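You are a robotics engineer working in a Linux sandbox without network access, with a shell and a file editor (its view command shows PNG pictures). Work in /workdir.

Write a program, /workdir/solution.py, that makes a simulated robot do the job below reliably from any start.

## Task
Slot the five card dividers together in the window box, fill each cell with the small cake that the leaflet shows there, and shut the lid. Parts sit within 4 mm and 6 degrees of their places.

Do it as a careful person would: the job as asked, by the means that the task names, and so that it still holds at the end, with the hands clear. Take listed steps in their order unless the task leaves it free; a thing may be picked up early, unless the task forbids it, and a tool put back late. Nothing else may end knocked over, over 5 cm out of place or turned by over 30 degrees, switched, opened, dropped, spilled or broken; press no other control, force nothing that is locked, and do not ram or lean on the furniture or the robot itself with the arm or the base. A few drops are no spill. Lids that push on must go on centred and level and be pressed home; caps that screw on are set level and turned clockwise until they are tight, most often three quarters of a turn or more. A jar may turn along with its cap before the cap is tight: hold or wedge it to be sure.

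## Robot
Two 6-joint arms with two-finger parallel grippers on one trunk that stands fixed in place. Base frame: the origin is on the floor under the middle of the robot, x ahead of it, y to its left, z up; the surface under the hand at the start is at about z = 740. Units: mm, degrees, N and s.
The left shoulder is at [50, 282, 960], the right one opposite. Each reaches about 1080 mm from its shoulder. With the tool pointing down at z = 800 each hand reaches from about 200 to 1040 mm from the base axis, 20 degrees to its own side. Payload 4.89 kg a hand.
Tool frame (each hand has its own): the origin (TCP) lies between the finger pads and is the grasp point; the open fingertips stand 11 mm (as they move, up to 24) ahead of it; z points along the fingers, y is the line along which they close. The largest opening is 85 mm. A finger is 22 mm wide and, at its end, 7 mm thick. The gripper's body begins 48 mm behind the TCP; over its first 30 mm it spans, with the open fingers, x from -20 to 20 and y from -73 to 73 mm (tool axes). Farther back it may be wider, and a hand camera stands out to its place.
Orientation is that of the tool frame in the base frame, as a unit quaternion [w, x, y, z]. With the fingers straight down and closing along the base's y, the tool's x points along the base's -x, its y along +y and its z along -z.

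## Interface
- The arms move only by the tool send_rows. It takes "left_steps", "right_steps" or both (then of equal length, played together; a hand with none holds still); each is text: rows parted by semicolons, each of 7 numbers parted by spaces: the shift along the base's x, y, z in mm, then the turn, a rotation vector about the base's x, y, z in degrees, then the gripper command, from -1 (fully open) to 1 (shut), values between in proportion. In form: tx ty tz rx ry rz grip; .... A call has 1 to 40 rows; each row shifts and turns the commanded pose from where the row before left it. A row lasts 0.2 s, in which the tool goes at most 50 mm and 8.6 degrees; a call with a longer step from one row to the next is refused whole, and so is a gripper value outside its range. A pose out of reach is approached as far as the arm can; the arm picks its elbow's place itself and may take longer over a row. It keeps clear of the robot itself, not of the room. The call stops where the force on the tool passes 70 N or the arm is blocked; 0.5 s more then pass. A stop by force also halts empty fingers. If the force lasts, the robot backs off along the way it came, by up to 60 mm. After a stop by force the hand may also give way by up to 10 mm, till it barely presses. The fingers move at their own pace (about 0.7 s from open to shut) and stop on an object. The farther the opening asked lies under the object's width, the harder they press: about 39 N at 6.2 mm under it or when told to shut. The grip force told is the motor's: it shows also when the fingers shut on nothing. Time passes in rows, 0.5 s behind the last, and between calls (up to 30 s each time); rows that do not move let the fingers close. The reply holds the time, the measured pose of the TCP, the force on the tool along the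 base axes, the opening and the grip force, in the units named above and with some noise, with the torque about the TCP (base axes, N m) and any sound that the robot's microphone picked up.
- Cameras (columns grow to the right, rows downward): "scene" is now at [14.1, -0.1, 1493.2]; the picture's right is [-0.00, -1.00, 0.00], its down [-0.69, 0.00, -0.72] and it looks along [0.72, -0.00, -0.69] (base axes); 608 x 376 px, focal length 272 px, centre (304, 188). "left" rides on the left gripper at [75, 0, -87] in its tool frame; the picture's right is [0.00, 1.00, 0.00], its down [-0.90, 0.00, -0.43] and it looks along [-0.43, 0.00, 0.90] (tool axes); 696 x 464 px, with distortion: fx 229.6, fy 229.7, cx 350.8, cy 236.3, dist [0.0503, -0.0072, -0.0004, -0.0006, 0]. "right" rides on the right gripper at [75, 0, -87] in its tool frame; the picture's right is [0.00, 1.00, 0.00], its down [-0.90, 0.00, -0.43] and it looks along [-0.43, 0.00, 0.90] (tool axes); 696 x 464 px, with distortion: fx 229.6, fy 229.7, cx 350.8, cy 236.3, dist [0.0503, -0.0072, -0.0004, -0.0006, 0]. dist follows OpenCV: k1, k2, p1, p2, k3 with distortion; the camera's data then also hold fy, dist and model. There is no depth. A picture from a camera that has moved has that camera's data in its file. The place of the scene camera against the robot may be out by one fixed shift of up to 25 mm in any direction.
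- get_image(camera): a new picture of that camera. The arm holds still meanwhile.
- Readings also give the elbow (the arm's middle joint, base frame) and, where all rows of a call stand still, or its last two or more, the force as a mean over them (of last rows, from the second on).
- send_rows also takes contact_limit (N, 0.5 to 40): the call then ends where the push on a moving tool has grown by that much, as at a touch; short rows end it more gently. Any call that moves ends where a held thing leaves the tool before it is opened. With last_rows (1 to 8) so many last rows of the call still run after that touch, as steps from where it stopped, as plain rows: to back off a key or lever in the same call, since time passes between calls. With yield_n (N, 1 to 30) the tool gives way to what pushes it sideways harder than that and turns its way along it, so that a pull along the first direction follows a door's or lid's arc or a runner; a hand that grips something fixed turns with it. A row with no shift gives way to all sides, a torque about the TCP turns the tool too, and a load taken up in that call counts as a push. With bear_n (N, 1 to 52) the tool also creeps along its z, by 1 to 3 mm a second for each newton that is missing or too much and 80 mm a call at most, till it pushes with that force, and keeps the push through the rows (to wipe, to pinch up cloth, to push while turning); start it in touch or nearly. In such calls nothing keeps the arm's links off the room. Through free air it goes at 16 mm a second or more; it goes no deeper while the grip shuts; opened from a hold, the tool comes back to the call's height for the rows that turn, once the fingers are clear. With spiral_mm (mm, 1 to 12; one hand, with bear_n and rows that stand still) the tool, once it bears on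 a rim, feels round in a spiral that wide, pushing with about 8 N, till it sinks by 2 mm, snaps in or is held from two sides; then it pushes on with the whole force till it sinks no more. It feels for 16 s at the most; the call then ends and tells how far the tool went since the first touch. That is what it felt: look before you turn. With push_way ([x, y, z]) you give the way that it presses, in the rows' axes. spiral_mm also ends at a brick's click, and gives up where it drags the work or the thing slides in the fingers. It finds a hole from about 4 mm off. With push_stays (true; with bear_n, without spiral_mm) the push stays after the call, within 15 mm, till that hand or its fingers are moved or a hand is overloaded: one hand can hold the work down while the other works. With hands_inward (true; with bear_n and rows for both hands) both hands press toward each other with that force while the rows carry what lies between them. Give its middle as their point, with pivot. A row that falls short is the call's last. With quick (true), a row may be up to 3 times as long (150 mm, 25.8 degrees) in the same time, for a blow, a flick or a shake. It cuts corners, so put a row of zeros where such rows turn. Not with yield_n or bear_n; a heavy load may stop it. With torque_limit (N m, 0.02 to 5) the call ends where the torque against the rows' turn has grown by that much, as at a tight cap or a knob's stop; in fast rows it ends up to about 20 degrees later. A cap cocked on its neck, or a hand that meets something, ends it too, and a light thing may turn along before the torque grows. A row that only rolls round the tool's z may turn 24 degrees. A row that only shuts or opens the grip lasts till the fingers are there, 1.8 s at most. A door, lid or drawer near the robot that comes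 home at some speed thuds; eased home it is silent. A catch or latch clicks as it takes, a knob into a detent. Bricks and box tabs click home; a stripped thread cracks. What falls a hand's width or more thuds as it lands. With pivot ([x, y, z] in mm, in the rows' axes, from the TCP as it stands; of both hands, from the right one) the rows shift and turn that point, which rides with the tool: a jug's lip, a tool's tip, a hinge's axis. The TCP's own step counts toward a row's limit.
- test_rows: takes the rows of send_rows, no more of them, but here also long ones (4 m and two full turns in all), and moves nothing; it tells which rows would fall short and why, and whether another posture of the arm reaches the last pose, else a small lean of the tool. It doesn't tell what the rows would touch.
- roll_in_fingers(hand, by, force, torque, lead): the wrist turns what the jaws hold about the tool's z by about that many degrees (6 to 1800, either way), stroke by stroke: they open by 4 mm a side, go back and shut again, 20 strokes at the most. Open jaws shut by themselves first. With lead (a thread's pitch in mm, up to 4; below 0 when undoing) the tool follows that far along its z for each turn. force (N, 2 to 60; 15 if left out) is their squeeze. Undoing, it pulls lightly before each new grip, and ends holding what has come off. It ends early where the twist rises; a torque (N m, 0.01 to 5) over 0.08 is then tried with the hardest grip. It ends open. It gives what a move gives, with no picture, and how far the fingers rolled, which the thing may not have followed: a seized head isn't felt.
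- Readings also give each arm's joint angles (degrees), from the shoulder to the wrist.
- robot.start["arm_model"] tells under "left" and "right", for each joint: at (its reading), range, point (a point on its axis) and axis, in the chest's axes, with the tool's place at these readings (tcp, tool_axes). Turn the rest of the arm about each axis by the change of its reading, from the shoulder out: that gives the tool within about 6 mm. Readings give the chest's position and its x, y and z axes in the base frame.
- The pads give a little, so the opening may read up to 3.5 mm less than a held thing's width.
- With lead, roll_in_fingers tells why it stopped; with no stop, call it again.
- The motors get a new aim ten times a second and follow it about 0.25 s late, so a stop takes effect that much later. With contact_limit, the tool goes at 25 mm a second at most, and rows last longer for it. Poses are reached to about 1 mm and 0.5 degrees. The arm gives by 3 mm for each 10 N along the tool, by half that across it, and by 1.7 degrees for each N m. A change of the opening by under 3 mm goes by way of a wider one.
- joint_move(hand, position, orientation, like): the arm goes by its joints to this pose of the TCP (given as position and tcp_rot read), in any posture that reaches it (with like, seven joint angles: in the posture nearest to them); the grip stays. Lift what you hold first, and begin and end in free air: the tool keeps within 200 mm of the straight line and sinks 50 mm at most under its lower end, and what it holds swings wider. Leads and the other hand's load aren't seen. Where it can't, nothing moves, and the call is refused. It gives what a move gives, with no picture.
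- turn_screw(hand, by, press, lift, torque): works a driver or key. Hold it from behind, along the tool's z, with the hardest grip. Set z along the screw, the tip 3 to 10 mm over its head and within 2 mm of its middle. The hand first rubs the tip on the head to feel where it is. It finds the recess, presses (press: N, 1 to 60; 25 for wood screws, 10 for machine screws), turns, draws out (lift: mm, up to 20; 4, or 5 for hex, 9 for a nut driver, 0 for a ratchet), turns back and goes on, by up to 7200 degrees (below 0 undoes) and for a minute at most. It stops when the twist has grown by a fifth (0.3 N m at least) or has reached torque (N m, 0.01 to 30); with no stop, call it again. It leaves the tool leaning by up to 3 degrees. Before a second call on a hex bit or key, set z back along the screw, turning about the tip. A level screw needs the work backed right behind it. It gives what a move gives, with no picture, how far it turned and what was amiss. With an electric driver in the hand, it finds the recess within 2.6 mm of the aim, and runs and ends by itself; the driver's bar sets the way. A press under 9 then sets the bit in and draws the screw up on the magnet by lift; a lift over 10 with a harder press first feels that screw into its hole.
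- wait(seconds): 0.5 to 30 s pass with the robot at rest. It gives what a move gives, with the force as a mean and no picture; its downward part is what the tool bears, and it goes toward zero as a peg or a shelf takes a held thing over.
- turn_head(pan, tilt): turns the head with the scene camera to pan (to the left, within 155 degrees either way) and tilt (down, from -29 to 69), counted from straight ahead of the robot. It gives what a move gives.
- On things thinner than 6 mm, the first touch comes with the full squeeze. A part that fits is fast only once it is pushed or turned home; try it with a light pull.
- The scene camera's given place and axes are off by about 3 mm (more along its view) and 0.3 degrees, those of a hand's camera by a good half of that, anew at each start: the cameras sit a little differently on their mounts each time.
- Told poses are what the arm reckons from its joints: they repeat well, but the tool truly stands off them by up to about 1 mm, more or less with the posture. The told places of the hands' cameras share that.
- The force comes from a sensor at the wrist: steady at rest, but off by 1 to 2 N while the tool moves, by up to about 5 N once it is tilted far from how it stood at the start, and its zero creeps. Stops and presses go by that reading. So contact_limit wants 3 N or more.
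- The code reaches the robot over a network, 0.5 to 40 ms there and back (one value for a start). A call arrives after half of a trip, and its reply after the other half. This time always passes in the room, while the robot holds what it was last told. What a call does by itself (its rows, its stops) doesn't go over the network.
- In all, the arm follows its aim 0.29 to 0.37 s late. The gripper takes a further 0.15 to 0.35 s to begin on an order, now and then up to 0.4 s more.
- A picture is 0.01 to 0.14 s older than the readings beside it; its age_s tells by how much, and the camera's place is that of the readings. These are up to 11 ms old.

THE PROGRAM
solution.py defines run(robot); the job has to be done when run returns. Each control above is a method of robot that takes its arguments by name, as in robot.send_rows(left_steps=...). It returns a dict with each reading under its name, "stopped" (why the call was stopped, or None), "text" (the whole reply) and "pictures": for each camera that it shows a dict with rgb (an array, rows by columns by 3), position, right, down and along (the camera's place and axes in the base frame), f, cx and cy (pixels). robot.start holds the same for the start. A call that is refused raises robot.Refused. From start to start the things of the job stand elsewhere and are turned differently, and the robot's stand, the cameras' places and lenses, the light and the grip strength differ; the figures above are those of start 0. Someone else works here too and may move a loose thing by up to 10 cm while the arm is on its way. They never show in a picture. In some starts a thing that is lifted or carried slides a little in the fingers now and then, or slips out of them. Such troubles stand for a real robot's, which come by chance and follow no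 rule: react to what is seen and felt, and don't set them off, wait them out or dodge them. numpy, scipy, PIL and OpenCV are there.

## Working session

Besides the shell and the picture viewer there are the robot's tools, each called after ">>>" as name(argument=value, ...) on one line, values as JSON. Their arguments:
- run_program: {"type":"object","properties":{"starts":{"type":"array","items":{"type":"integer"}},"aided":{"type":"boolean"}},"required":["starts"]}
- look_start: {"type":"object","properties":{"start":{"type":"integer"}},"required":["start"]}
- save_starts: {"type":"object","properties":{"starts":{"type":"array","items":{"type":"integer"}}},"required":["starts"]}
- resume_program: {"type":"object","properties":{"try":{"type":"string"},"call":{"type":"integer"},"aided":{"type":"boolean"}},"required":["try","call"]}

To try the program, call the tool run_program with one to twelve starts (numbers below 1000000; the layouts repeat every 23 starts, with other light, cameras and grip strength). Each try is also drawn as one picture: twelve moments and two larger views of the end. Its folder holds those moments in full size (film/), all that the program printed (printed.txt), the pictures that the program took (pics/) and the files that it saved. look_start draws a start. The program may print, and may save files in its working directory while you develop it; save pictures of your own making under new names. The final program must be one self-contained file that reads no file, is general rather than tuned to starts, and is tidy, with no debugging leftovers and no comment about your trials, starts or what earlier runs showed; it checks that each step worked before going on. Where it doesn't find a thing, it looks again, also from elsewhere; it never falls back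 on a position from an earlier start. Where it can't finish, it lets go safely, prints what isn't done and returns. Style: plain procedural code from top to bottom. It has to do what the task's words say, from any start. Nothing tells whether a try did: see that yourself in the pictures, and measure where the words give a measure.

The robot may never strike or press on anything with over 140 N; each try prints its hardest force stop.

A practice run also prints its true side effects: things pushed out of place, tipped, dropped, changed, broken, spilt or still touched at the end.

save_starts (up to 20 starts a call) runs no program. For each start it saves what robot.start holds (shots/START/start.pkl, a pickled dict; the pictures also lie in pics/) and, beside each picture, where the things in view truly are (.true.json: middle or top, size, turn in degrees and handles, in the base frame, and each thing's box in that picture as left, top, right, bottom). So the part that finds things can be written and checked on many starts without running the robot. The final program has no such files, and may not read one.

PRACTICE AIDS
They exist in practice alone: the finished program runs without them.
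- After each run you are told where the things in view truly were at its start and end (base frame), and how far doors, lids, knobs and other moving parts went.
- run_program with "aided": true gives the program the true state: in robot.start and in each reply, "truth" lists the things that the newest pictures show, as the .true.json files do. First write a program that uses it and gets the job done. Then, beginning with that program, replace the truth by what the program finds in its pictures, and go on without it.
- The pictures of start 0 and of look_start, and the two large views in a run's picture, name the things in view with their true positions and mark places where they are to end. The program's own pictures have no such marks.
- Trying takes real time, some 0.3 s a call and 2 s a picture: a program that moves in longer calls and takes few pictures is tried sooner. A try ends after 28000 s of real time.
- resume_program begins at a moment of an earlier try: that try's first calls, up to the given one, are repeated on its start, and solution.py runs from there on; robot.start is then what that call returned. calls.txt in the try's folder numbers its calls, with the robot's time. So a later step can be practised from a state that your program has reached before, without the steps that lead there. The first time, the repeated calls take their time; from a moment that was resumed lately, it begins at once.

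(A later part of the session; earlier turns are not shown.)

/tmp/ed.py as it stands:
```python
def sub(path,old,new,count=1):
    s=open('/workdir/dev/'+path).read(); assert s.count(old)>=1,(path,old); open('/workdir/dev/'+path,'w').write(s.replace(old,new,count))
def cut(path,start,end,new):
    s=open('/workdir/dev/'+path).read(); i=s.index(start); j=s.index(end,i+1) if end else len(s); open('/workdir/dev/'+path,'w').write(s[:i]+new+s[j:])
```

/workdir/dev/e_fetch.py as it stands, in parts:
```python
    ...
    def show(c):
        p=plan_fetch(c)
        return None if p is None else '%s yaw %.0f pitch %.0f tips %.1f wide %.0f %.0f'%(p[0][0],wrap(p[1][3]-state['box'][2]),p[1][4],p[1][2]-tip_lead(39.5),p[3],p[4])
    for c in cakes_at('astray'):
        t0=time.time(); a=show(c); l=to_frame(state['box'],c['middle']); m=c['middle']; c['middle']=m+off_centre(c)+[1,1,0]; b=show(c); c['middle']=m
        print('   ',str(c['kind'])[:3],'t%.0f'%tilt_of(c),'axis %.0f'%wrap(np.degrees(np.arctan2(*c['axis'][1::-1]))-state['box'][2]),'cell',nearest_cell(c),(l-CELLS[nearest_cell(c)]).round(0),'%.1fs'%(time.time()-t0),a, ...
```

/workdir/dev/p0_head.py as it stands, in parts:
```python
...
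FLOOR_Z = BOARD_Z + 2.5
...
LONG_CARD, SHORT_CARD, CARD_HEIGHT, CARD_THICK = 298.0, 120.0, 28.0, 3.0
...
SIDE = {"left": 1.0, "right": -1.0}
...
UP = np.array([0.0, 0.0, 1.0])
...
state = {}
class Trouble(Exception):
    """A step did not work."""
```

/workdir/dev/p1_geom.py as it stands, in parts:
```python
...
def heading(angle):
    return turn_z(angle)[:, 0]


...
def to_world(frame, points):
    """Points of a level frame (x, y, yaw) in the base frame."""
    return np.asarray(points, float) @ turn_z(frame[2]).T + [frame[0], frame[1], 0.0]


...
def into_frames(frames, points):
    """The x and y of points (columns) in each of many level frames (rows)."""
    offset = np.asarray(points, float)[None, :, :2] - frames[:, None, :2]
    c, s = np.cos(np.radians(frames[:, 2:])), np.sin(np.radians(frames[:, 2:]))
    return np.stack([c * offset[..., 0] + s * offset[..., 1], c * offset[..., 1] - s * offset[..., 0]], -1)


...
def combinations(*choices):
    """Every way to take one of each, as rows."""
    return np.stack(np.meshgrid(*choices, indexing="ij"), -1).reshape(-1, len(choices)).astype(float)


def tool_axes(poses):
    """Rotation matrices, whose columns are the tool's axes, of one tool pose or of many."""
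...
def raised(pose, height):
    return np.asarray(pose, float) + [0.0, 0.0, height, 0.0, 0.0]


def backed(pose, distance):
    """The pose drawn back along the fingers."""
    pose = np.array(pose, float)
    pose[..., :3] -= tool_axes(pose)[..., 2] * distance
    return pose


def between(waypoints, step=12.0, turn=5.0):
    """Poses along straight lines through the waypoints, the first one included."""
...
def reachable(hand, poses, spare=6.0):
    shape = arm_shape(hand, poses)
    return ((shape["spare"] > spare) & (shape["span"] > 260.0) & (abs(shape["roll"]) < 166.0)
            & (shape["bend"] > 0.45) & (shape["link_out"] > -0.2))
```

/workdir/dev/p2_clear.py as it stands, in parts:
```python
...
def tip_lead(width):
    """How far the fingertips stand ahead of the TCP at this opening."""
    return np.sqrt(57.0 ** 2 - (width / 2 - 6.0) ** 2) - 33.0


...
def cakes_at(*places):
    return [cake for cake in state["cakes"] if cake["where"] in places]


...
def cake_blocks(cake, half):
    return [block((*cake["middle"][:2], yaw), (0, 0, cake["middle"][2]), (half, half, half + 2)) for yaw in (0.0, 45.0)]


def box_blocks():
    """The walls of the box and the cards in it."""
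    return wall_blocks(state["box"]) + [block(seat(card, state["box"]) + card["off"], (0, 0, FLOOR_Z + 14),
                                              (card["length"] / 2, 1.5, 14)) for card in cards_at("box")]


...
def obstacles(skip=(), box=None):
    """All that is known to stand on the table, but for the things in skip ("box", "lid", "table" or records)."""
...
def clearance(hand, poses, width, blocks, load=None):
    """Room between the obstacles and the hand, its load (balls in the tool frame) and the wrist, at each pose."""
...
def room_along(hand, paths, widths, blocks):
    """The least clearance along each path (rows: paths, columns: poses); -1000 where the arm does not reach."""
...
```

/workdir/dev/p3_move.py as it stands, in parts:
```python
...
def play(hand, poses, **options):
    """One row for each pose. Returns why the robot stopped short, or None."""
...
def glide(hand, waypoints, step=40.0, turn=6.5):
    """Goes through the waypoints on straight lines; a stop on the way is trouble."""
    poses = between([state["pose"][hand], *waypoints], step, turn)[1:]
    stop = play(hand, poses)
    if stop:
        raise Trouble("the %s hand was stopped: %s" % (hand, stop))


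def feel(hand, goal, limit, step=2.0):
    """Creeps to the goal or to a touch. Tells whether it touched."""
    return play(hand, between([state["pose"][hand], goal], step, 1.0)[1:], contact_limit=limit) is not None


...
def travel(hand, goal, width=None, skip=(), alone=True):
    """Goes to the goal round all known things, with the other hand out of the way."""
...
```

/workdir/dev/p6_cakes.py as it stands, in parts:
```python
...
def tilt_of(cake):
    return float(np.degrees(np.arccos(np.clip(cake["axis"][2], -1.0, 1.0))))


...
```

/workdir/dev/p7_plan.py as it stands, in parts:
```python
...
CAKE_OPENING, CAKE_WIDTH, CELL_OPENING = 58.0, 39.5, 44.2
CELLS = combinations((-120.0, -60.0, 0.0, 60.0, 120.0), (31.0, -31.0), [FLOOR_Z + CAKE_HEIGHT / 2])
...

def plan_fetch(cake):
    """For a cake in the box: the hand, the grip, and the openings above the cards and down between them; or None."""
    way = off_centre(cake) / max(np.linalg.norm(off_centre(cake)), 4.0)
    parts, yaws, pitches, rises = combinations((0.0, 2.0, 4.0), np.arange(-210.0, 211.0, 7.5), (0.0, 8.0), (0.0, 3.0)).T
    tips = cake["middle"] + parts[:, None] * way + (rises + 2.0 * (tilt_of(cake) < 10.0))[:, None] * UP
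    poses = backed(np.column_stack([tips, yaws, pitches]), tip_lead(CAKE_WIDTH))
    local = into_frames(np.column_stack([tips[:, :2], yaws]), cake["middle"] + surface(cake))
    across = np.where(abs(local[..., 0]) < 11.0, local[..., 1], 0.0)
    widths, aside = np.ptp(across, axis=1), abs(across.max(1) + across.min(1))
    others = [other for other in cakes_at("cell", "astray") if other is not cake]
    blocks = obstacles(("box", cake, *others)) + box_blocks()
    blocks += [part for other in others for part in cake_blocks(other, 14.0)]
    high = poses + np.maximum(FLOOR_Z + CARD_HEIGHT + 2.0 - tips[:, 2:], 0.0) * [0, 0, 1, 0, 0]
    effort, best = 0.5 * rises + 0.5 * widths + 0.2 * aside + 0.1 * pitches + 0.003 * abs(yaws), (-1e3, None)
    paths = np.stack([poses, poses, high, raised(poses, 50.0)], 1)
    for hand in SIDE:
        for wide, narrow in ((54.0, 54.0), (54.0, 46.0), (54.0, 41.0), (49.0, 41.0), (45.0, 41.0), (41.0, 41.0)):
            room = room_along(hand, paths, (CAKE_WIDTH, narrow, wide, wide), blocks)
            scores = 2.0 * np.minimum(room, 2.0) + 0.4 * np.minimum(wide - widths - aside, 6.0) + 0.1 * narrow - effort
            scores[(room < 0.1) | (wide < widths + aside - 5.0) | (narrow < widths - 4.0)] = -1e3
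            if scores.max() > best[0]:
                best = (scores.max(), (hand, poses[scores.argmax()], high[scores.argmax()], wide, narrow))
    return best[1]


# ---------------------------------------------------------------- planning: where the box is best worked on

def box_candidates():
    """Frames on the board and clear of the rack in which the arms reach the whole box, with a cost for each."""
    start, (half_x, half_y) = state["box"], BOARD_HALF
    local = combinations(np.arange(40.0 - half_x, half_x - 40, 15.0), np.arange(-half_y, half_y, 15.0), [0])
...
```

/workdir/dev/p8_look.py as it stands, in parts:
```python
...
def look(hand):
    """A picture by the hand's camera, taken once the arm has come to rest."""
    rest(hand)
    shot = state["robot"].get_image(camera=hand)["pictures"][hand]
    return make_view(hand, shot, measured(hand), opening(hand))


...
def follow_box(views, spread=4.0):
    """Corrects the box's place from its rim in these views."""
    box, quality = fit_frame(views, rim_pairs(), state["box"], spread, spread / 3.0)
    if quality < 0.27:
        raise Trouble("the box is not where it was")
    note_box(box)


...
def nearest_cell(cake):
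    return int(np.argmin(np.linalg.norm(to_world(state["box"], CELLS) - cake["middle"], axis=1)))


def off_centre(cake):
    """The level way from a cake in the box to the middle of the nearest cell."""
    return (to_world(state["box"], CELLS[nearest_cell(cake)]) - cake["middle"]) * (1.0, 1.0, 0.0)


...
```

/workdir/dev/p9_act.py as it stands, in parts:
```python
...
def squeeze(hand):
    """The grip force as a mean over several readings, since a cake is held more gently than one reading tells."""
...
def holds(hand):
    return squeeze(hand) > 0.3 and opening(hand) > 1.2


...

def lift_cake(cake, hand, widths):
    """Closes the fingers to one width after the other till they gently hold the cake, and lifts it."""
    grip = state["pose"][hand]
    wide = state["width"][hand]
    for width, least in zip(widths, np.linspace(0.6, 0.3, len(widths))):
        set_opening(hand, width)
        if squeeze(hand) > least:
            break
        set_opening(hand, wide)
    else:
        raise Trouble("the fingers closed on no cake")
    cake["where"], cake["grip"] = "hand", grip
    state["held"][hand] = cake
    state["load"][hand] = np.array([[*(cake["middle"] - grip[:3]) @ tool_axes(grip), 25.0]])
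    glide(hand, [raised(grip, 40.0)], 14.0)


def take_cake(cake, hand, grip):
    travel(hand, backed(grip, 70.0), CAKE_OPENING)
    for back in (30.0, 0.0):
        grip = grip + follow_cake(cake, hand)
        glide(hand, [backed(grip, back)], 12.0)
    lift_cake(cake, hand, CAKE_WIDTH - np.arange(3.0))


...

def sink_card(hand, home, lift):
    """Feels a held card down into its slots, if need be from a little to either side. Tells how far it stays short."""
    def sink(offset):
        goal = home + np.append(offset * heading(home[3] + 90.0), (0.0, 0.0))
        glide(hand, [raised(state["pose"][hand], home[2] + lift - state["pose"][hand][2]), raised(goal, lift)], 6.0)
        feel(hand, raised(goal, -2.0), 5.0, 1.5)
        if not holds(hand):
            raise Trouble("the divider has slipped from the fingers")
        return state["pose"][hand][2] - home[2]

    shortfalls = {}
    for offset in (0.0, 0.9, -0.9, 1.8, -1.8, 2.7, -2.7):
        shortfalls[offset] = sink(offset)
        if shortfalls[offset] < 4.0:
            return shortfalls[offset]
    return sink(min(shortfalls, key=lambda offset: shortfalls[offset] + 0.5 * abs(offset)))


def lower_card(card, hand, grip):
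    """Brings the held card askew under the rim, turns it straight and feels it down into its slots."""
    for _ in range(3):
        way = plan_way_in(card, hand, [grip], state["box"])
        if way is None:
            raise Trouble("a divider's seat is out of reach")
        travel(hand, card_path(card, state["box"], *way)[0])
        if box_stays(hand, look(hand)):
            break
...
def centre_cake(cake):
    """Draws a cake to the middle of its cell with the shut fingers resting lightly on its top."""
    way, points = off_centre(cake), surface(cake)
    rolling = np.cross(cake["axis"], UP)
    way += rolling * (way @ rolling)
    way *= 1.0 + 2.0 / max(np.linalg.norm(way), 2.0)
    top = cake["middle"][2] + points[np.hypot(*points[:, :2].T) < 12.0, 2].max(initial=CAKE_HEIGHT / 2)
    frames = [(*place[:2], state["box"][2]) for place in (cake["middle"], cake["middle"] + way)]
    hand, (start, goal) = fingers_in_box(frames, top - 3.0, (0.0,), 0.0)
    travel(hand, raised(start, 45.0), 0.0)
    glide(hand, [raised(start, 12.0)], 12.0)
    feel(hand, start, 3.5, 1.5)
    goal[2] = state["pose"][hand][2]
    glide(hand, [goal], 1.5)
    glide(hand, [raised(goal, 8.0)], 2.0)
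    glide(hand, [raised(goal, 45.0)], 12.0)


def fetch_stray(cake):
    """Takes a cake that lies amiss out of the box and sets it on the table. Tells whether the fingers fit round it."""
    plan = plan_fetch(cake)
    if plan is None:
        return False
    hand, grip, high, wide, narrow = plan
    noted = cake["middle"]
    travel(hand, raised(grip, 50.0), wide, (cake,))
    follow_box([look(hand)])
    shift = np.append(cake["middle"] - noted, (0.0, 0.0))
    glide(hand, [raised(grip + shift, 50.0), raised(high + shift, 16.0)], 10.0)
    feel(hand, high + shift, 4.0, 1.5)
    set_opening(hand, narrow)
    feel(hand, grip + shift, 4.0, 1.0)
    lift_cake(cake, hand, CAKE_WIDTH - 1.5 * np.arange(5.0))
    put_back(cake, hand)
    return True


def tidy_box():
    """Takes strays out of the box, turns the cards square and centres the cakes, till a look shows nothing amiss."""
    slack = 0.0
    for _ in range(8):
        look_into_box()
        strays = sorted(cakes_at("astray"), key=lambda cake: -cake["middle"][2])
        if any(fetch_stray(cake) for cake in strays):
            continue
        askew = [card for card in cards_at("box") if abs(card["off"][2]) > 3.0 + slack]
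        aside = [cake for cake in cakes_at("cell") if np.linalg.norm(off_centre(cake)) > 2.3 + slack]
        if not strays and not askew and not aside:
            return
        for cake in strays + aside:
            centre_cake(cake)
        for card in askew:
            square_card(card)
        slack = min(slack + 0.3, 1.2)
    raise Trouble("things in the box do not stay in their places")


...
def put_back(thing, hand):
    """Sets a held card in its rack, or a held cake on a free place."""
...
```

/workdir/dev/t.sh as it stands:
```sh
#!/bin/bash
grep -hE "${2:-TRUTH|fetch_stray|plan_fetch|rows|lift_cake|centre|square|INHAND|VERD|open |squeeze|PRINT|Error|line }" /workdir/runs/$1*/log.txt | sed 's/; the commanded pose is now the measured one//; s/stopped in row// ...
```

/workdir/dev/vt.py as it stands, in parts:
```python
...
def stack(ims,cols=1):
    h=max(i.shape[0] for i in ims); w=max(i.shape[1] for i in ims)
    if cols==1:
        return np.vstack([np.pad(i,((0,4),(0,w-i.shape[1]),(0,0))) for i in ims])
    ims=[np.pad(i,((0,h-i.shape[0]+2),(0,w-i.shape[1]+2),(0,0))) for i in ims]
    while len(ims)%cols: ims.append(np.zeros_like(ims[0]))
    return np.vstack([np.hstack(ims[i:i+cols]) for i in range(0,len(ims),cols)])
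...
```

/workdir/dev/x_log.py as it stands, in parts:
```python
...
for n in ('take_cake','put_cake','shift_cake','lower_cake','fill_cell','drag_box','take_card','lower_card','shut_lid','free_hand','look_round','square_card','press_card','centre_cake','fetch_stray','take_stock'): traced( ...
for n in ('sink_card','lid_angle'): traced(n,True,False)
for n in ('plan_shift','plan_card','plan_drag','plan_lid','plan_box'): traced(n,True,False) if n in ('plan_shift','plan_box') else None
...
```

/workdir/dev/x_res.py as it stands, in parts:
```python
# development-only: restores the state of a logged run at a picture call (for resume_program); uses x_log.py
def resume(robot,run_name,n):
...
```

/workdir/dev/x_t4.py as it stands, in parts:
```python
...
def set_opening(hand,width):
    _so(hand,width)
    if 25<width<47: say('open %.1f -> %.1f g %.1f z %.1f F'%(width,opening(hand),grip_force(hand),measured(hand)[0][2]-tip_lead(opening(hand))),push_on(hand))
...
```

```bash
cd /workdir; python3 - <<'E'
exec(open('/tmp/ed.py').read())
cut('p7_plan.py','def plan_fetch(','# ---------------------------------------------------------------- planning: where the box','''def plan_fetch(cake):
    """For a cake in the box: the hand, the grip, the pose just above the cards and the opening there; or None."""
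    yaws, pitches, shifts = combinations(np.arange(-210.0, 211.0, 10.0), (0.0, 8.0), np.arange(-5.0, 5.1, 1.0)).T
    frames = np.column_stack([np.zeros((len(yaws), 2)), state["box"][2] % 10.0 + yaws])
    inward, axis = into_frames(frames, [off_centre(cake), cake["axis"]]).transpose(1, 0, 2)
    poses = np.column_stack([np.tile(cake["middle"] + UP * (1.0 + 3.0 * (tilt_of(cake) < 10.0)), (len(yaws), 1)),
                             frames[:, 2], pitches])
    poses[:, :3] += (tool_axes(poses) @ np.column_stack([-np.clip(inward[:, 0], -3, 3), shifts, 0 * yaws])[..., None])[..., 0]
    poses = backed(poses, tip_lead(CAKE_WIDTH))
    high = poses + [0.0, 0.0, max(FLOOR_Z + CARD_HEIGHT + 1.5 - cake["middle"][2], 0.0), 0.0, 0.0]
    others = [other for other in cakes_at("cell", "astray") if other is not cake]
    blocks = obstacles(("box", cake, *others)) + box_blocks()
    blocks += [part for other in others for part in cake_blocks(other, 14.0)]
    askew = abs(axis[:, 0] * axis[:, 1])
    effort = 10.0 * askew + axis[:, 1] ** 2 + 0.1 * pitches + 0.1 * abs(shifts) + 0.003 * abs(yaws)
    best = (-1e3, None)
    for hand in SIDE:
        room = np.where(reachable(hand, poses, 8.0), clearance(hand, poses, CAKE_WIDTH, blocks), -1e3)
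        rows = np.flatnonzero((room > -1.0) & (askew < 0.4))
        for wide in (41.0, 45.0, 50.0, 56.0) if len(rows) else ():
            margin = wide - 2.0 * abs(shifts[rows]) - 40.0
            scores = 2.0 * np.minimum(room[rows], 3.0) + 0.4 * np.minimum(margin, 6.0) - effort[rows]
            above = room_along(hand, np.stack([high[rows], raised(high[rows], 45.0)], 1), wide, blocks)
            scores[(above < 0.1) | (margin < -3.0)] = -1e3
            if scores.max() > best[0]:
                best = (scores.max(), (hand, poses[rows[scores.argmax()]], high[rows[scores.argmax()]], wide))
    return best[1]


''')
cut('p9_act.py','def lift_cake','def take_cake','''def note_held(cake, hand, grip):
    cake["where"], cake["grip"] = "hand", grip
    state["held"][hand] = cake
    state["load"][hand] = np.array([[*(cake["middle"] - grip[:3]) @ tool_axes(grip), 25.0]])


def lift_cake(cake, hand):
    """Closes the fingers gently on the cake and lifts it."""
    grip = state["pose"][hand]
    for width, least in ((CAKE_WIDTH, 0.6), (CAKE_WIDTH - 1.0, 0.5), (CAKE_WIDTH - 2.0, 0.3)):
        set_opening(hand, width)
        if squeeze(hand) > least:
            break
        set_opening(hand, CAKE_OPENING)
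    else:
        raise Trouble("the fingers closed on no cake")
    note_held(cake, hand, grip)
    glide(hand, [raised(grip, 40.0)], 14.0)


''')
sub('p9_act.py','lift_cake(cake, hand, CAKE_WIDTH - np.arange(3.0))','lift_cake(cake, hand)')
cut('p9_act.py','def sink_card','def lower_card','''def sink(hand, home, lift, limit=5.0, step=1.5, enough=4.0):
    """Feels its way down between edges, if need be from a little to either side. Tells how far it stays short."""
    def shortfall(offset):
        goal = home + np.append(offset * heading(home[3] + 90.0), (0.0, 0.0))
        glide(hand, [raised(state["pose"][hand], home[2] + lift - state["pose"][hand][2]), raised(goal, lift)], 6.0)
        feel(hand, raised(goal, -2.0), limit, step)
        if state["held"][hand] is not None and not holds(hand):
            raise Trouble("the divider has slipped from the fingers")
        return state["pose"][hand][2] - home[2]

    shortfalls = {}
    for offset in (0.0, 0.9, -0.9, 1.8, -1.8, 2.7, -2.7):
        shortfalls[offset] = shortfall(offset)
        if shortfalls[offset] < enough:
            return shortfalls[offset]
    return shortfall(min(shortfalls, key=lambda offset: shortfalls[offset] + 0.5 * abs(offset)))


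''')
sub('p9_act.py','sink_card(','sink(',5)
sub('x_log.py',"'sink_card'","'sink'")
sub('p9_act.py','''    feel(hand, start, 3.5, 1.5)
    goal[2] = state["pose"][hand][2]
    glide(hand, [goal], 1.5)
''','''    feel(hand, start, 4.0, 1.0)
    start[2] = goal[2] = max(start[2], state["pose"][hand][2] - 2.5)
    glide(hand, [start, goal], 1.0)
''')
sub('p9_act.py','glide(hand, [raised(start, 12.0)], 12.0)\n    feel(hand, start, 4.0, 1.0)','glide(hand, [raised(start, 10.0)], 12.0)\n    feel(hand, start, 4.0, 1.0)')
cut('p9_act.py','    hand, grip, high, wide, narrow = plan','def tidy_box','''    hand, grip, high, wide = plan
    noted = cake["middle"]
    travel(hand, raised(high, 45.0), wide, (cake,))
    follow_box([look(hand)])
    grip, high = (pose + np.append(cake["middle"] - noted, (0.0, 0.0)) for pose in (grip, high))
    glide(hand, [raised(high, 45.0), raised(high, 16.0)], 10.0)
    feel(hand, high, 4.0, 1.0)
    set_opening(hand, CAKE_WIDTH)
    sink(hand, grip, high[2] - grip[2], 4.0, 1.0, 2.0)
    grip = state["pose"][hand]
    for _ in range(7):
        if squeeze(hand) < 0.6:
            set_opening(hand, state["width"][hand] - 1.5)
        elif play(hand, between([grip, raised(grip, 12.0)], 3.0)[1:]) or not holds(hand):
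            feel(hand, grip, 4.0, 1.0)
        else:
            note_held(cake, hand, grip)
            put_back(cake, hand)
            return True
    raise Trouble("a cake in the box does not stay in the fingers")


''')
E
sed -i "s/'%s yaw %.0f pitch %.0f tips %.1f wide %.0f %.0f'%(p\[0\]\[0\],wrap(p\[1\]\[3\]-state\['box'\]\[2\]),p\[1\]\[4\],p\[1\]\[2\]-tip_lead(39.5),p\[3\],p\[4\])/'%s yaw %.0f p%.0f w%.0f room %.1f'%(p[0][0],wrap(p[1][3]-state['box'][2]),p[1][4],p[3],clearance(p[0],p[1],39.5,box_blocks())[0])/" dev/e_fetch.py; time python3 dev/e_fetch.py
```

```text
031_start141 [0, 0, 0, -10, -5]
    ste t84 axis -87 cell 0 [ -8. -12.   2.] 1.2s l yaw 90 p0 w56 room -0.0 | None
    cho t80 axis 167 cell 7 [ -6. -10.   2.] 2.2s l yaw -180 p0 w56 room 1.6 | l yaw 140 p0 w45 room 2.3
    cho t78 axis -91 cell 6 [ 8. -3.  2.] 1.3s l yaw 90 p0 w56 room -0.9 | l yaw 80 p0 w56 room -0.1
031_start142 [0, 0, 12, 4, -12]
    cho t135 axis -12 cell 6 [10.  8.  2.] 2.1s l yaw 120 p0 w56 room 3.0 | l yaw 60 p0 w50 room 3.3
032_start147 [0, 0, -3, 2, -12]
    coc t74 axis 77 cell 5 [ 7. -7.  2.] 2.0s l yaw 90 p0 w50 room -0.7 | l yaw 50 p0 w50 room 3.3
    cho t80 axis 179 cell 6 [12.  8.  2.] 1.7s r yaw 90 p0 w56 room -0.1 | l yaw 90 p0 w56 room 1.9
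    cho t95 axis -180 cell 7 [-8. -9.  2.] 1.4s l yaw -180 p0 w56 room 1.3 | l yaw -180 p0 w41 room -0.9
    yam t136 axis -180 cell 9 [-16.  -9.   2.] 2.3s l yaw -180 p0 w56 room 1.0 | l yaw 130 p0 w50 room 3.9
032_start149 [0, 0, -1, 0, 1]
032_start151 [0, 1, -12, -7, 7]
    ste t71 axis -85 cell 1 [ 3. -1.  2.] 1.4s l yaw 90 p0 w41 room -1.0 | l yaw 30 p0 w41 room 1.2
    cho t78 axis 82 cell 7 [-9.  2.  2.] 2.4s l yaw -30 p0 w41 room 0.9 | l yaw 80 p0 w50 room 1.9
    Non t137 axis 82 cell 2 [16.  8.  2.] 2.0s None | l yaw 50 p0 w50 room 3.6
032_start157 [0, 8, -8, -8, 0]
    ste t70 axis -93 cell 1 [8. 6. 2.] 1.7s l yaw 60 p0 w50 room 1.6 | l yaw 60 p0 w45 room 3.3
    ses t99 axis 173 cell 2 [6. 9. 2.] 2.0s l yaw 80 p0 w56 room 2.6 | l yaw 80 p0 w50 room 2.5
    cho t136 axis 115 cell 7 [5. 8. 2.] 2.9s l yaw 60 p0 w56 room 0.7 | l yaw -60 p0 w56 room 3.5
032_start159 [0, -13, -3, 6, -1]
    ses t80 axis -95 cell 3 [-13.   1.   2.] 1.9s l yaw -90 p0 w56 room -0.9 | l yaw -100 p0 w56 room 0.9
    coc t75 axis -167 cell 5 [8. 8. 2.] 2.4s l yaw -80 p0 w56 room -0.7 | l yaw -50 p0 w50 room 3.2
    yam t78 axis 178 cell 9 [ 6. -8.  2.] 1.3s r yaw 0 p0 w56 room 0.1 | r yaw -30 p0 w41 room 1.2
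    Non t135 axis -11 cell 7 [ 6. -5.  2.] 1.7s r yaw -90 p0 w56 room -0.6 | l yaw -140 p8 w45 room 3.1
032_start160 [0, 0, -12, -11, 9]
    ses t79 axis 164 cell 2 [12. -9.  2.] 1.8s l yaw 80 p0 w56 room 0.6 | l yaw 140 p0 w45 room 2.9
    coc t78 axis 168 cell 4 [12. -9.  2.] 1.4s l yaw 140 p0 w56 room -1.0 | l yaw 150 p0 w41 room 1.1
    cho t79 axis 100 cell 6 [-2. -8.  2.] 1.3s None | r yaw 30 p0 w45 room -0.2
    yam t84 axis -16 cell 8 [-12.   1.   2.] 1.4s r yaw 50 p0 w56 room 2.5 | r yaw 50 p0 w50 room 4.0
032_start163 [0, -6, 8, 12, 13]
    ste t93 axis 88 cell 0 [-3. 10.  2.] 1.2s None | None
    ses t78 axis 96 cell 3 [-9. -7.  2.] 2.1s l yaw 100 p0 w56 room -0.7 | l yaw 100 p0 w50 room 1.8
    coc t77 axis 9 cell 5 [-1. -7.  2.] 1.5s l yaw 100 p0 w56 room -0.2 | l yaw 100 p0 w56 room -0.7
    cho t77 axis -165 cell 7 [13.  9.  2.] 1.5s l yaw -180 p0 w50 room -0.5 | l yaw 100 p0 w56 room 0.6
032_start164 [0, 11, 11, 0, -1]
    ste t136 axis 15 cell 1 [ 15. -10.   2.] 1.6s l yaw -180 p0 w56 room 1.5 | l yaw 130 p8 w50 room 3.8
    ses t119 axis 35 cell 3 [16.  7.  2.] 1.5s l yaw 30 p0 w45 room -0.3 | l yaw -140 p8 w50 room 0.5
    yam t79 axis -83 cell 9 [-6.  4.  2.] 1.6s l yaw -180 p0 w41 room -1.0 | l yaw 120 p0 w41 room 1.0
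real	0m51.313s
user	0m47.487s
sys	0m3.882s
```

```bash
cd /workdir; python3 - <<'E'
exec(open('/tmp/ed.py').read())
sub('p7_plan.py','''        room = np.where(reachable(hand, poses, 8.0), clearance(hand, poses, CAKE_WIDTH, blocks), -1e3)
        rows = np.flatnonzero((room > -1.0) & (askew < 0.4))
''','''        room = clearance(hand, poses, CAKE_WIDTH, blocks)
        straddles = clearance(hand, poses, CAKE_WIDTH - 12.0, box_blocks()) < 0.0
        rows = np.flatnonzero(reachable(hand, poses, 8.0) & (room > -1.0) & ~straddles & (askew < 0.4))
''')
sub('p7_plan.py','abs(shifts[rows]) - 40.0','abs(shifts[rows]) - 38.0')
sub('p7_plan.py','np.minimum(margin, 6.0)','np.minimum(margin, 8.0)')
sub('p8_look.py','''    """The level way from a cake in the box to the middle of the nearest cell."""
    return (to_world(state["box"], CELLS[nearest_cell(cake)]) - cake["middle"]) * (1.0, 1.0, 0.0)''','''    """The level way from a cake to the middle of its cell; for a stray, on a little, to make room by the walls."""
    middle = CELLS[nearest_cell(cake)] * ((0.98, 0.92, 1.0) if cake["where"] == "astray" else 1.0)
    return (to_world(state["box"], middle) - cake["middle"]) * (1.0, 1.0, 0.0)''')
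E
sed -i 's/+\[1,1,0\]//' dev/e_fetch.py; time python3 dev/e_fetch.py | cut -c1-150; python3 dev/build.py x_log.py x_res.py x_t4.py
```

```text
031_start141 [0, 0, 0, -10, -5]
    ste t84 axis -87 cell 0 [ -8. -12.   2.] 1.5s None | l yaw -180 p0 w41 room -1.0
    cho t80 axis 167 cell 7 [ -6. -10.   2.] 3.0s l yaw 80 p0 w50 room 0.4 | l yaw 140 p0 w50 room 1.8
    cho t78 axis -91 cell 6 [ 8. -3.  2.] 1.8s l yaw 90 p0 w56 room -0.9 | l yaw 90 p0 w56 room -0.9
031_start142 [0, 0, 12, 4, -12]
    cho t135 axis -12 cell 6 [10.  8.  2.] 2.8s l yaw 70 p0 w56 room 1.7 | l yaw 60 p0 w50 room 3.3
032_start147 [0, 0, -3, 2, -12]
    coc t74 axis 77 cell 5 [ 7. -7.  2.] 2.5s l yaw 90 p0 w50 room -0.7 | l yaw 50 p0 w50 room 3.3
    cho t80 axis 179 cell 6 [12.  8.  2.] 2.3s r yaw 90 p0 w56 room -0.1 | l yaw 90 p0 w56 room 1.5
    cho t95 axis -180 cell 7 [-8. -9.  2.] 1.8s None | l yaw -180 p0 w41 room -1.0
    yam t136 axis -180 cell 9 [-16.  -9.   2.] 3.1s l yaw 70 p0 w56 room -1.0 | l yaw 130 p0 w50 room 3.5
032_start149 [0, 0, -1, 0, 1]
032_start151 [0, 1, -12, -7, 7]
    ste t71 axis -85 cell 1 [ 3. -1.  2.] 2.0s l yaw 30 p0 w41 room 1.2 | l yaw 30 p0 w45 room -0.2
    cho t78 axis 82 cell 7 [-9.  2.  2.] 3.1s l yaw 80 p0 w50 room -1.0 | l yaw 70 p0 w50 room 2.4
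    Non t137 axis 82 cell 2 [16.  8.  2.] 2.7s None | l yaw 50 p0 w50 room 3.5
032_start157 [0, 8, -8, -8, 0]
    ste t70 axis -93 cell 1 [8. 6. 2.] 2.3s l yaw 60 p0 w50 room 1.6 | l yaw 60 p0 w45 room 2.8
    ses t99 axis 173 cell 2 [6. 9. 2.] 2.5s l yaw 80 p0 w56 room 2.6 | l yaw 80 p0 w50 room 2.2
    cho t136 axis 115 cell 7 [5. 8. 2.] 4.0s l yaw -50 p0 w56 room 1.0 | l yaw -60 p0 w50 room 3.2
032_start159 [0, -13, -3, 6, -1]
    ses t80 axis -95 cell 3 [-13.   1.   2.] 2.6s l yaw -70 p0 w56 room 0.5 | l yaw -90 p0 w56 room 1.0
    coc t75 axis -167 cell 5 [8. 8. 2.] 3.2s l yaw -80 p0 w56 room -0.7 | l yaw -50 p0 w50 room 3.5
    yam t78 axis 178 cell 9 [ 6. -8.  2.] 1.7s None | r yaw -30 p0 w45 room -0.2
    Non t135 axis -11 cell 7 [ 6. -5.  2.] 2.4s l yaw -40 p8 w41 room 0.6 | l yaw 40 p0 w50 room 1.8
032_start160 [0, 0, -12, -11, 9]
    ses t79 axis 164 cell 2 [12. -9.  2.] 2.3s l yaw 140 p0 w56 room -0.9 | l yaw 50 p0 w50 room 3.0
    coc t78 axis 168 cell 4 [12. -9.  2.] 2.1s l yaw 140 p0 w56 room -1.0 | l yaw 140 p0 w50 room 1.3
    cho t79 axis 100 cell 6 [-2. -8.  2.] 1.8s None | r yaw 20 p0 w41 room -0.7
    yam t84 axis -16 cell 8 [-12.   1.   2.] 1.9s r yaw 50 p0 w56 room 2.5 | r yaw 60 p0 w45 room 2.8
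032_start163 [0, -6, 8, 12, 13]
    ste t93 axis 88 cell 0 [-3. 10.  2.] 1.8s None | l yaw 110 p0 w41 room 0.7
    ses t78 axis 96 cell 3 [-9. -7.  2.] 2.8s l yaw 100 p0 w56 room -0.7 | l yaw 100 p0 w50 room 1.7
    coc t77 axis 9 cell 5 [-1. -7.  2.] 2.1s l yaw 100 p0 w56 room -1.0 | l yaw 100 p0 w56 room -0.3
    cho t77 axis -165 cell 7 [13.  9.  2.] 2.2s l yaw 40 p0 w56 room -0.8 | l yaw -140 p8 w50 room 1.2
032_start164 [0, 11, 11, 0, -1]
    ste t136 axis 15 cell 1 [ 15. -10.   2.] 2.0s l yaw 110 p0 w56 room -0.9 | l yaw 130 p0 w50 room 3.5
    ses t119 axis 35 cell 3 [16.  7.  2.] 2.2s l yaw 30 p0 w45 room -0.3 | l yaw 40 p0 w50 room 1.8
    yam t79 axis -83 cell 9 [-6.  4.  2.] 2.3s l yaw -180 p0 w41 room -1.0 | l yaw 30 p0 w45 room -0.2
real	1m9.851s
user	1m2.857s
sys	0m5.716s
```

>>> resume_program(try="031_start141", call=572, aided=true)

```text
start 141: the program ran to its end; ended at 1446 s after 318 calls; force stops 0; side effects: none; picture: runs/036_start141/film.png
truly, at the start (base frame, mm): window box middle [840.0, -5.0, 775.0], turned -93.0 degrees; long divider middle [788.0, -210.0, 766.0], turned 0.0 degrees; short divider middle [713.0, -248.0, 766.0], turned 0.0 degrees; short divider middle [713.0, -286.0, 766.0], turned 0.0 degrees; short divider middle [713.0, -324.0, 766.0], turned 0.0 degrees; short divider middle [713.0, -362.0, 766.0], turned 0.0 degrees; steamed cake middle [685.0, 225.0, 771.0], turned 98.0 degrees; steamed cake middle [686.0, 154.0, 771.0], turned 170.0 degrees; sesame ball middle [974.0, -270.0, 759.0], turned -90.0 degrees; sesame ball middle [716.0, 71.0, 771.0], turned 33.0 degrees; coconut cake middle [657.0, 364.0, 759.0], turned -69.0 degrees; coconut cake middle [660.0, -61.0, 771.0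], turned -111.0 degrees; chocolate cake middle [844.0, 293.0, 771.0], turned -16.0 degrees; chocolate cake middle [944.0, 249.0, 771.0], turned -148.0 degrees; yam cake middle [991.0, -369.0, 759.0], turned 108.0 degrees; yam cake middle [677.0, -422.0, 759.0], turned 6.0 degrees
truly, at the end (base frame, mm): window box middle [804.0, -7.0, 775.0], turned -113.0 degrees; long divider middle [805.0, -6.0, 769.0], turned 67.0 degrees; short divider middle [840.0, 76.0, 769.0], turned -23.0 degrees; short divider middle [817.0, 22.0, 769.0], turned -22.0 degrees; short divider middle [793.0, -33.0, 769.0], turned -24.0 degrees; short divider middle [769.0, -89.0, 769.0], turned -27.0 degrees; steamed cake middle [874.0, 270.0, 773.0], turned 76.0 degrees; steamed cake middle [823.0, 116.0, 774.0], turned -107.0 degrees; sesame ball middle [856.0, 36.0, 774.0], turned -66.0 degrees; sesame ball middle [800.0, 63.0, 774.0], turned 25.0 degrees; coconut cake middle [777.0, 4.0, 774.0], turned -18.0 degrees; coconut cake middle [833.0, -18.0, 774.0], turned -102.0 degrees; chocolate cake middle [718.0, 273.0, 773.0], turned 17.0 degrees; chocolate cake middle [654.0, 138.0, 773.0], turned 146.0 degrees; yam cake middle [729.0, -104.0, 774.0], turned 128.0 degrees; yam cake middle [786.0, -131.0, 774.0], turned -59.0 degrees
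```

```bash
cd /workdir; sed -i 's/s\/stopped in row\/\//s\/stopped in row\/\/; s\/(.* hand): the force on the tool changed.*\/touch\//' dev/t.sh; dev/t.sh 036
```

```text
   48  TRUTH sh-90(y-0 t3) sh-30(y-0 t3) sh30(y-10 t0) sh90(y-6 t1) ste0(-7,-10,2 t91) ste1(1,-1,0 t0) ses2(1,-1,0 t0) ses3(3,-1,0 t0) coc5(2,1,0 t0) coc4(-0,0,0 t0) cho6(8,-4,2 t76) cho7(-6,-9,2 t76) yam9(-8,8,0 t0) yam8(2,2,0 t0)
   48  fetch_stray <steamed [869.8 104.1 775.5] t85 q0.65 astray>
   49   = plan_fetch None 
   49  fetch_stray <chocolate [744.4 -40.2 775.5] t79 q0.85 astray>
   50   = plan_fetch [left, [746.4 -42.7 798.8 -32.8   0. ], [746.4 -42.7 807.3 -32.8   0. ], 50.00] 
   65   rows left [745.6 -42.4 807.1] F [ 0.1 -0.3  0.2] w 50.4 g 0.1 
   68   open 39.5 -> 39.7 g 0.6 z 784.8 F [-0.1 -0.5  0.2]
   74    rows left [746.2 -42.5 799.3] F [-0.2 -0.2  1.1] w 39.7 g 0.4 STOP  11 touch
   78   squeeze 0.38
   80   rows left [746.3 -42.5 799.5] F [ 0.1 -0.3  0.4] w 38.4 g 1.2 STOP  1 (left hand): the held thing left the tool
   82   open 38.0 -> 38.4 g 1.1 z 777.0 F [ 0.1 -0.2  0.4]
   86   squeeze 0.97
   92   squeeze 0.05
   97   rows left [746.4 -42.8 799.6] F [ 0.1 -0.1  0.4] w 38.1 g 0.2 
  100   squeeze 0.23
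  103   rows left [746.4 -42.7 799.6] F [ 0.1 -0.2  0.5] w 36.5 g 0.5 STOP  1 (left hand): the held thing left the tool
  106   open 36.5 -> 36.5 g 0.4 z 776.9 F [ 0.  -0.1  0.3]
  110   squeeze 0.80
  115   squeeze 1.13
  124    rows left [653.7 136.5 797.8] F [-0.1 -0.3  0.4] w 36.5 g 0.5 
  157  TRUTH sh-91(y-0 t3) sh-31(y-0 t2) sh29(y-10 t0) sh89(y-6 t0) ste0(-8,-10,2 t91) ste1(0,-1,0 t0) ses2(-0,-1,0 t0) ses3(2,-1,0 t0) coc5(1,1,0 t0) coc4(-1,-0,0 t0) cho6(7,-4,2 t76) yam9(-9,7,0 t0) yam8(1,1,0 t0)
  157  fetch_stray <steamed [869.8 103.9 775.5] t85 q0.64 astray>
  158   = plan_fetch None 
  158  fetch_stray <chocolate [801.9 -79.9 775.5] t78 q0.84 astray>
  159   = plan_fetch [left, [804.  -76.4 798.8 -22.8   0. ], [804.  -76.4 807.3 -22.8   0. ], 56.00] 
  169   rows left [803.8 -76.  807.5] F [ 0.2 -0.1  0.2] w 56.3 g 0.0 
  171   open 39.5 -> 39.2 g 0.1 z 785.1 F [ 0.3 -0.2  0.3]
  174    rows left [803.8 -76.9 804.5] F [ 0.2 -0.5  2. ] w 39.2 g 0.2 STOP  7 touch
  179    rows left [803.5 -76.1 802.2] F [ 0.3 -0.2  0.2] w 39.7 g 0.2 STOP  9 touch
  184    rows left [802.8 -76.8 800.7] F [ 0.2 -0.5  0.3] w 39.7 g 1.0 STOP  11 touch
  187   squeeze 0.93
  190   squeeze 0.08
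  193   rows left [802.9 -77.8 801.5] F [-0.2 -0.6  2.7] w 40.0 g 1.1 
  196   squeeze 0.93
  200   squeeze 0.00
  203   rows left [803.1 -76.6 802.1] F [-0.6 -0.7  2.6] w 40.0 g 1.6 
  205   squeeze 1.45
  209   squeeze 0.08
  212   rows left [803.  -76.8 802. ] F [-0.4 -0.5  2.3] w 40.0 g 1.8 
  213   squeeze 1.40
  217   squeeze 0.05
  220   rows left [803.2 -77.1 801.6] F [-0.3  0.2  2.6] w 40.0 g 1.9 
  222   squeeze 1.50
  226   squeeze 0.10
  228   rows left [803.  -77.1 801.9] F [ 0.1 -0.5  2.1] w 39.7 g 1.4 
  231   squeeze 1.00
  234   squeeze 0.05
  236   rows left [802.9 -76.4 801.5] F [-0.3 -0.2  2.2] w 40.0 g 1.0 
  239   squeeze 0.85
  243   squeeze 0.60
  251    rows left [718.9 272.4 799.7] F [ 0.4 -0.4  0.6] w 39.7 g 0.6 
  280  TRUTH sh-90(y-0 t1) sh-30(y-0 t1) sh30(y-8 t0) sh90(y-9 t0) ste0(-8,-10,2 t92) ste1(0,-1,0 t0) ses2(-0,-1,0 t0) ses3(2,-1,0 t0) coc5(1,1,0 t0) coc4(-1,-0,0 t0) yam9(-9,7,0 t0) yam8(1,2,0 t0)
  280  fetch_stray <steamed [869.9 104.  775.5] t86 q0.64 astray>
  280   = plan_fetch None 
  280  centre_cake <steamed [869.9 104.  775.5] t86 q0.64 astray>
  288   rows left [869.9 103.4 818.7] F [ 0.4 -0.2  1.5] w 0.0 g 25.4 
  299  centre_cake <sesame [795.9  58.6 773.5] t0 q0.87 cell>
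  308   rows right [796.   58.9 814.4] F [-0.7  0.2  2.9] w 0.0 g 22.9 
  314  centre_cake <yam [ 737.7 -100.5  773.5] t0 q0.79 cell>
  319   rows right [ 738.  -100.2  815.4] F [-0.4  0.5  1.2] w 0.0 g 20.7 STOP  10 touch
  327  square_card <card 30 [ 712.2 -324.3   -0.1] box>
  332   rows right [829.8 -57.  803.1] F [-0.8 -0.1  0.9] w 9.9 g 0.0 
  340  square_card <card 90 [ 712.2 -362.3   -0.1] box>
  343   rows right [ 805.1 -114.1  813.4] F [-0.2 -0.1  1.1] w 9.9 g 0.0 STOP  8 touch
  385  TRUTH sh-91(y-0 t2) sh-31(y1 t1) sh29(y-0 t0) sh89(y-9 t1) ste0(-1,-5,2 t76) ste1(0,-1,0 t0) ses2(-0,-1,0 t0) ses3(-3,-1,0 t0) coc5(1,1,0 t0) coc4(-9,-1,0 t0) yam9(-1,-0,0 t0) yam8(1,1,0 t0)
  385  fetch_stray <steamed [873.5  94.4 775.5] t75 q0.77 astray>
  385   = plan_fetch [left, [873.2  91.2 798.8  67.2   0. ], [873.2  91.2 807.3  67.2   0. ], 41.00] 
  401   rows left [873.4  91.1 809.2] F [-0.2 -0.3  0.9] w 41.3 g 0.0 STOP  16 touch
  407   open 39.5 -> 39.2 g 0.1 z 787.1 F [ 0.4 -0.3  0.8]
  413    rows left [873.6  90.6 805.1] F [ 0.7 -0.6  2.1] w 39.2 g 0.4 STOP  7 touch
  419    rows left [872.9  91.1 806.4] F [ 0.4 -0.3  1.2] w 39.2 g 0.4 STOP  5 touch
  425    rows left [874.7  90.6 805.9] F [ 0.4 -0.6  1.2] w 39.2 g 0.4 STOP  6 touch
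  431    rows left [871.6  92.2 806. ] F [ 0.2 -0.4  1.3] w 39.2 g 0.1 STOP  5 touch
  435    rows left [875.   90.5 806.6] F [ 0.4 -0.2  0.9] w 39.2 g 0.1 STOP  4 touch
  440    rows left [871.1  91.8 805.8] F [ 0.4 -0.2  1.3] w 39.2 g 0.5 STOP  5 touch
  445    rows left [875.6  90.3 803. ] F [ 0.  -0.2  0.1] w 39.7 g 0.5 STOP  7 touch
  452    rows left [876.   90.2 802.3] F [ 0.4 -0.1 -0.2] w 39.7 g 0.4 STOP  9 touch
  457   squeeze 0.50
  460   open 38.0 -> 38.1 g 0.8 z 780.5 F [ 0.2 -0.4  1.3]
  463   squeeze 0.97
  466   squeeze 0.90
  473    rows left [874.4 266.6 800.5] F [ 0.2 -0.4  0.4] w 38.1 g 0.8 
  502  TRUTH sh-90(y0 t1) sh-31(y0 t0) sh28(y-1 t0) sh89(y-4 t0) ste1(-0,-0,0 t0) ses2(-0,-0,0 t0) ses3(-3,-0,0 t0) coc5(1,2,0 t0) coc4(-9,-0,0 t0) yam9(-1,1,0 t0) yam8(1,2,0 t0)
  502  centre_cake <coconut [835.6 -10.8 773.5] t0 q0.73 cell>
  510   rows right [835.2 -11.1 813.9] F [-1.2  0.5  2.3] w 0.0 g 25.1 
  547  TRUTH sh-90(y0 t1) sh-32(y1 t0) sh28(y-1 t0) sh89(y-4 t0) ste1(-0,-0,0 t0) ses2(-0,-0,0 t0) ses3(-3,-0,0 t0) coc5(1,2,0 t0) coc4(-1,-0,0 t0) yam9(-1,1,0 t0) yam8(1,2,0 t0)
  548  VERDICT n=15 lo(-1.3,0.5,0 y0 t0) sh(-0.5,0.1,0 y0 t1) sh(-1.8,0.4,0 y1 t0) sh(-1.8,0.2,0 y-1 t0) sh(-0.8,0.4,0 y-4 t0) !!ste(-162.0,-14.7,-0 t76) ste(-0.4,-0.4,0 t0) ses(-0.1,-0.3,0 t0) ses(-2.7,-0.5,0 t0) coc(0.6,1.9,0 t0) coc(-1.4,-0.0,0 t0) !!cho(-282.9,-159.1,-0 t76) !!cho(-133.5,-1
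```

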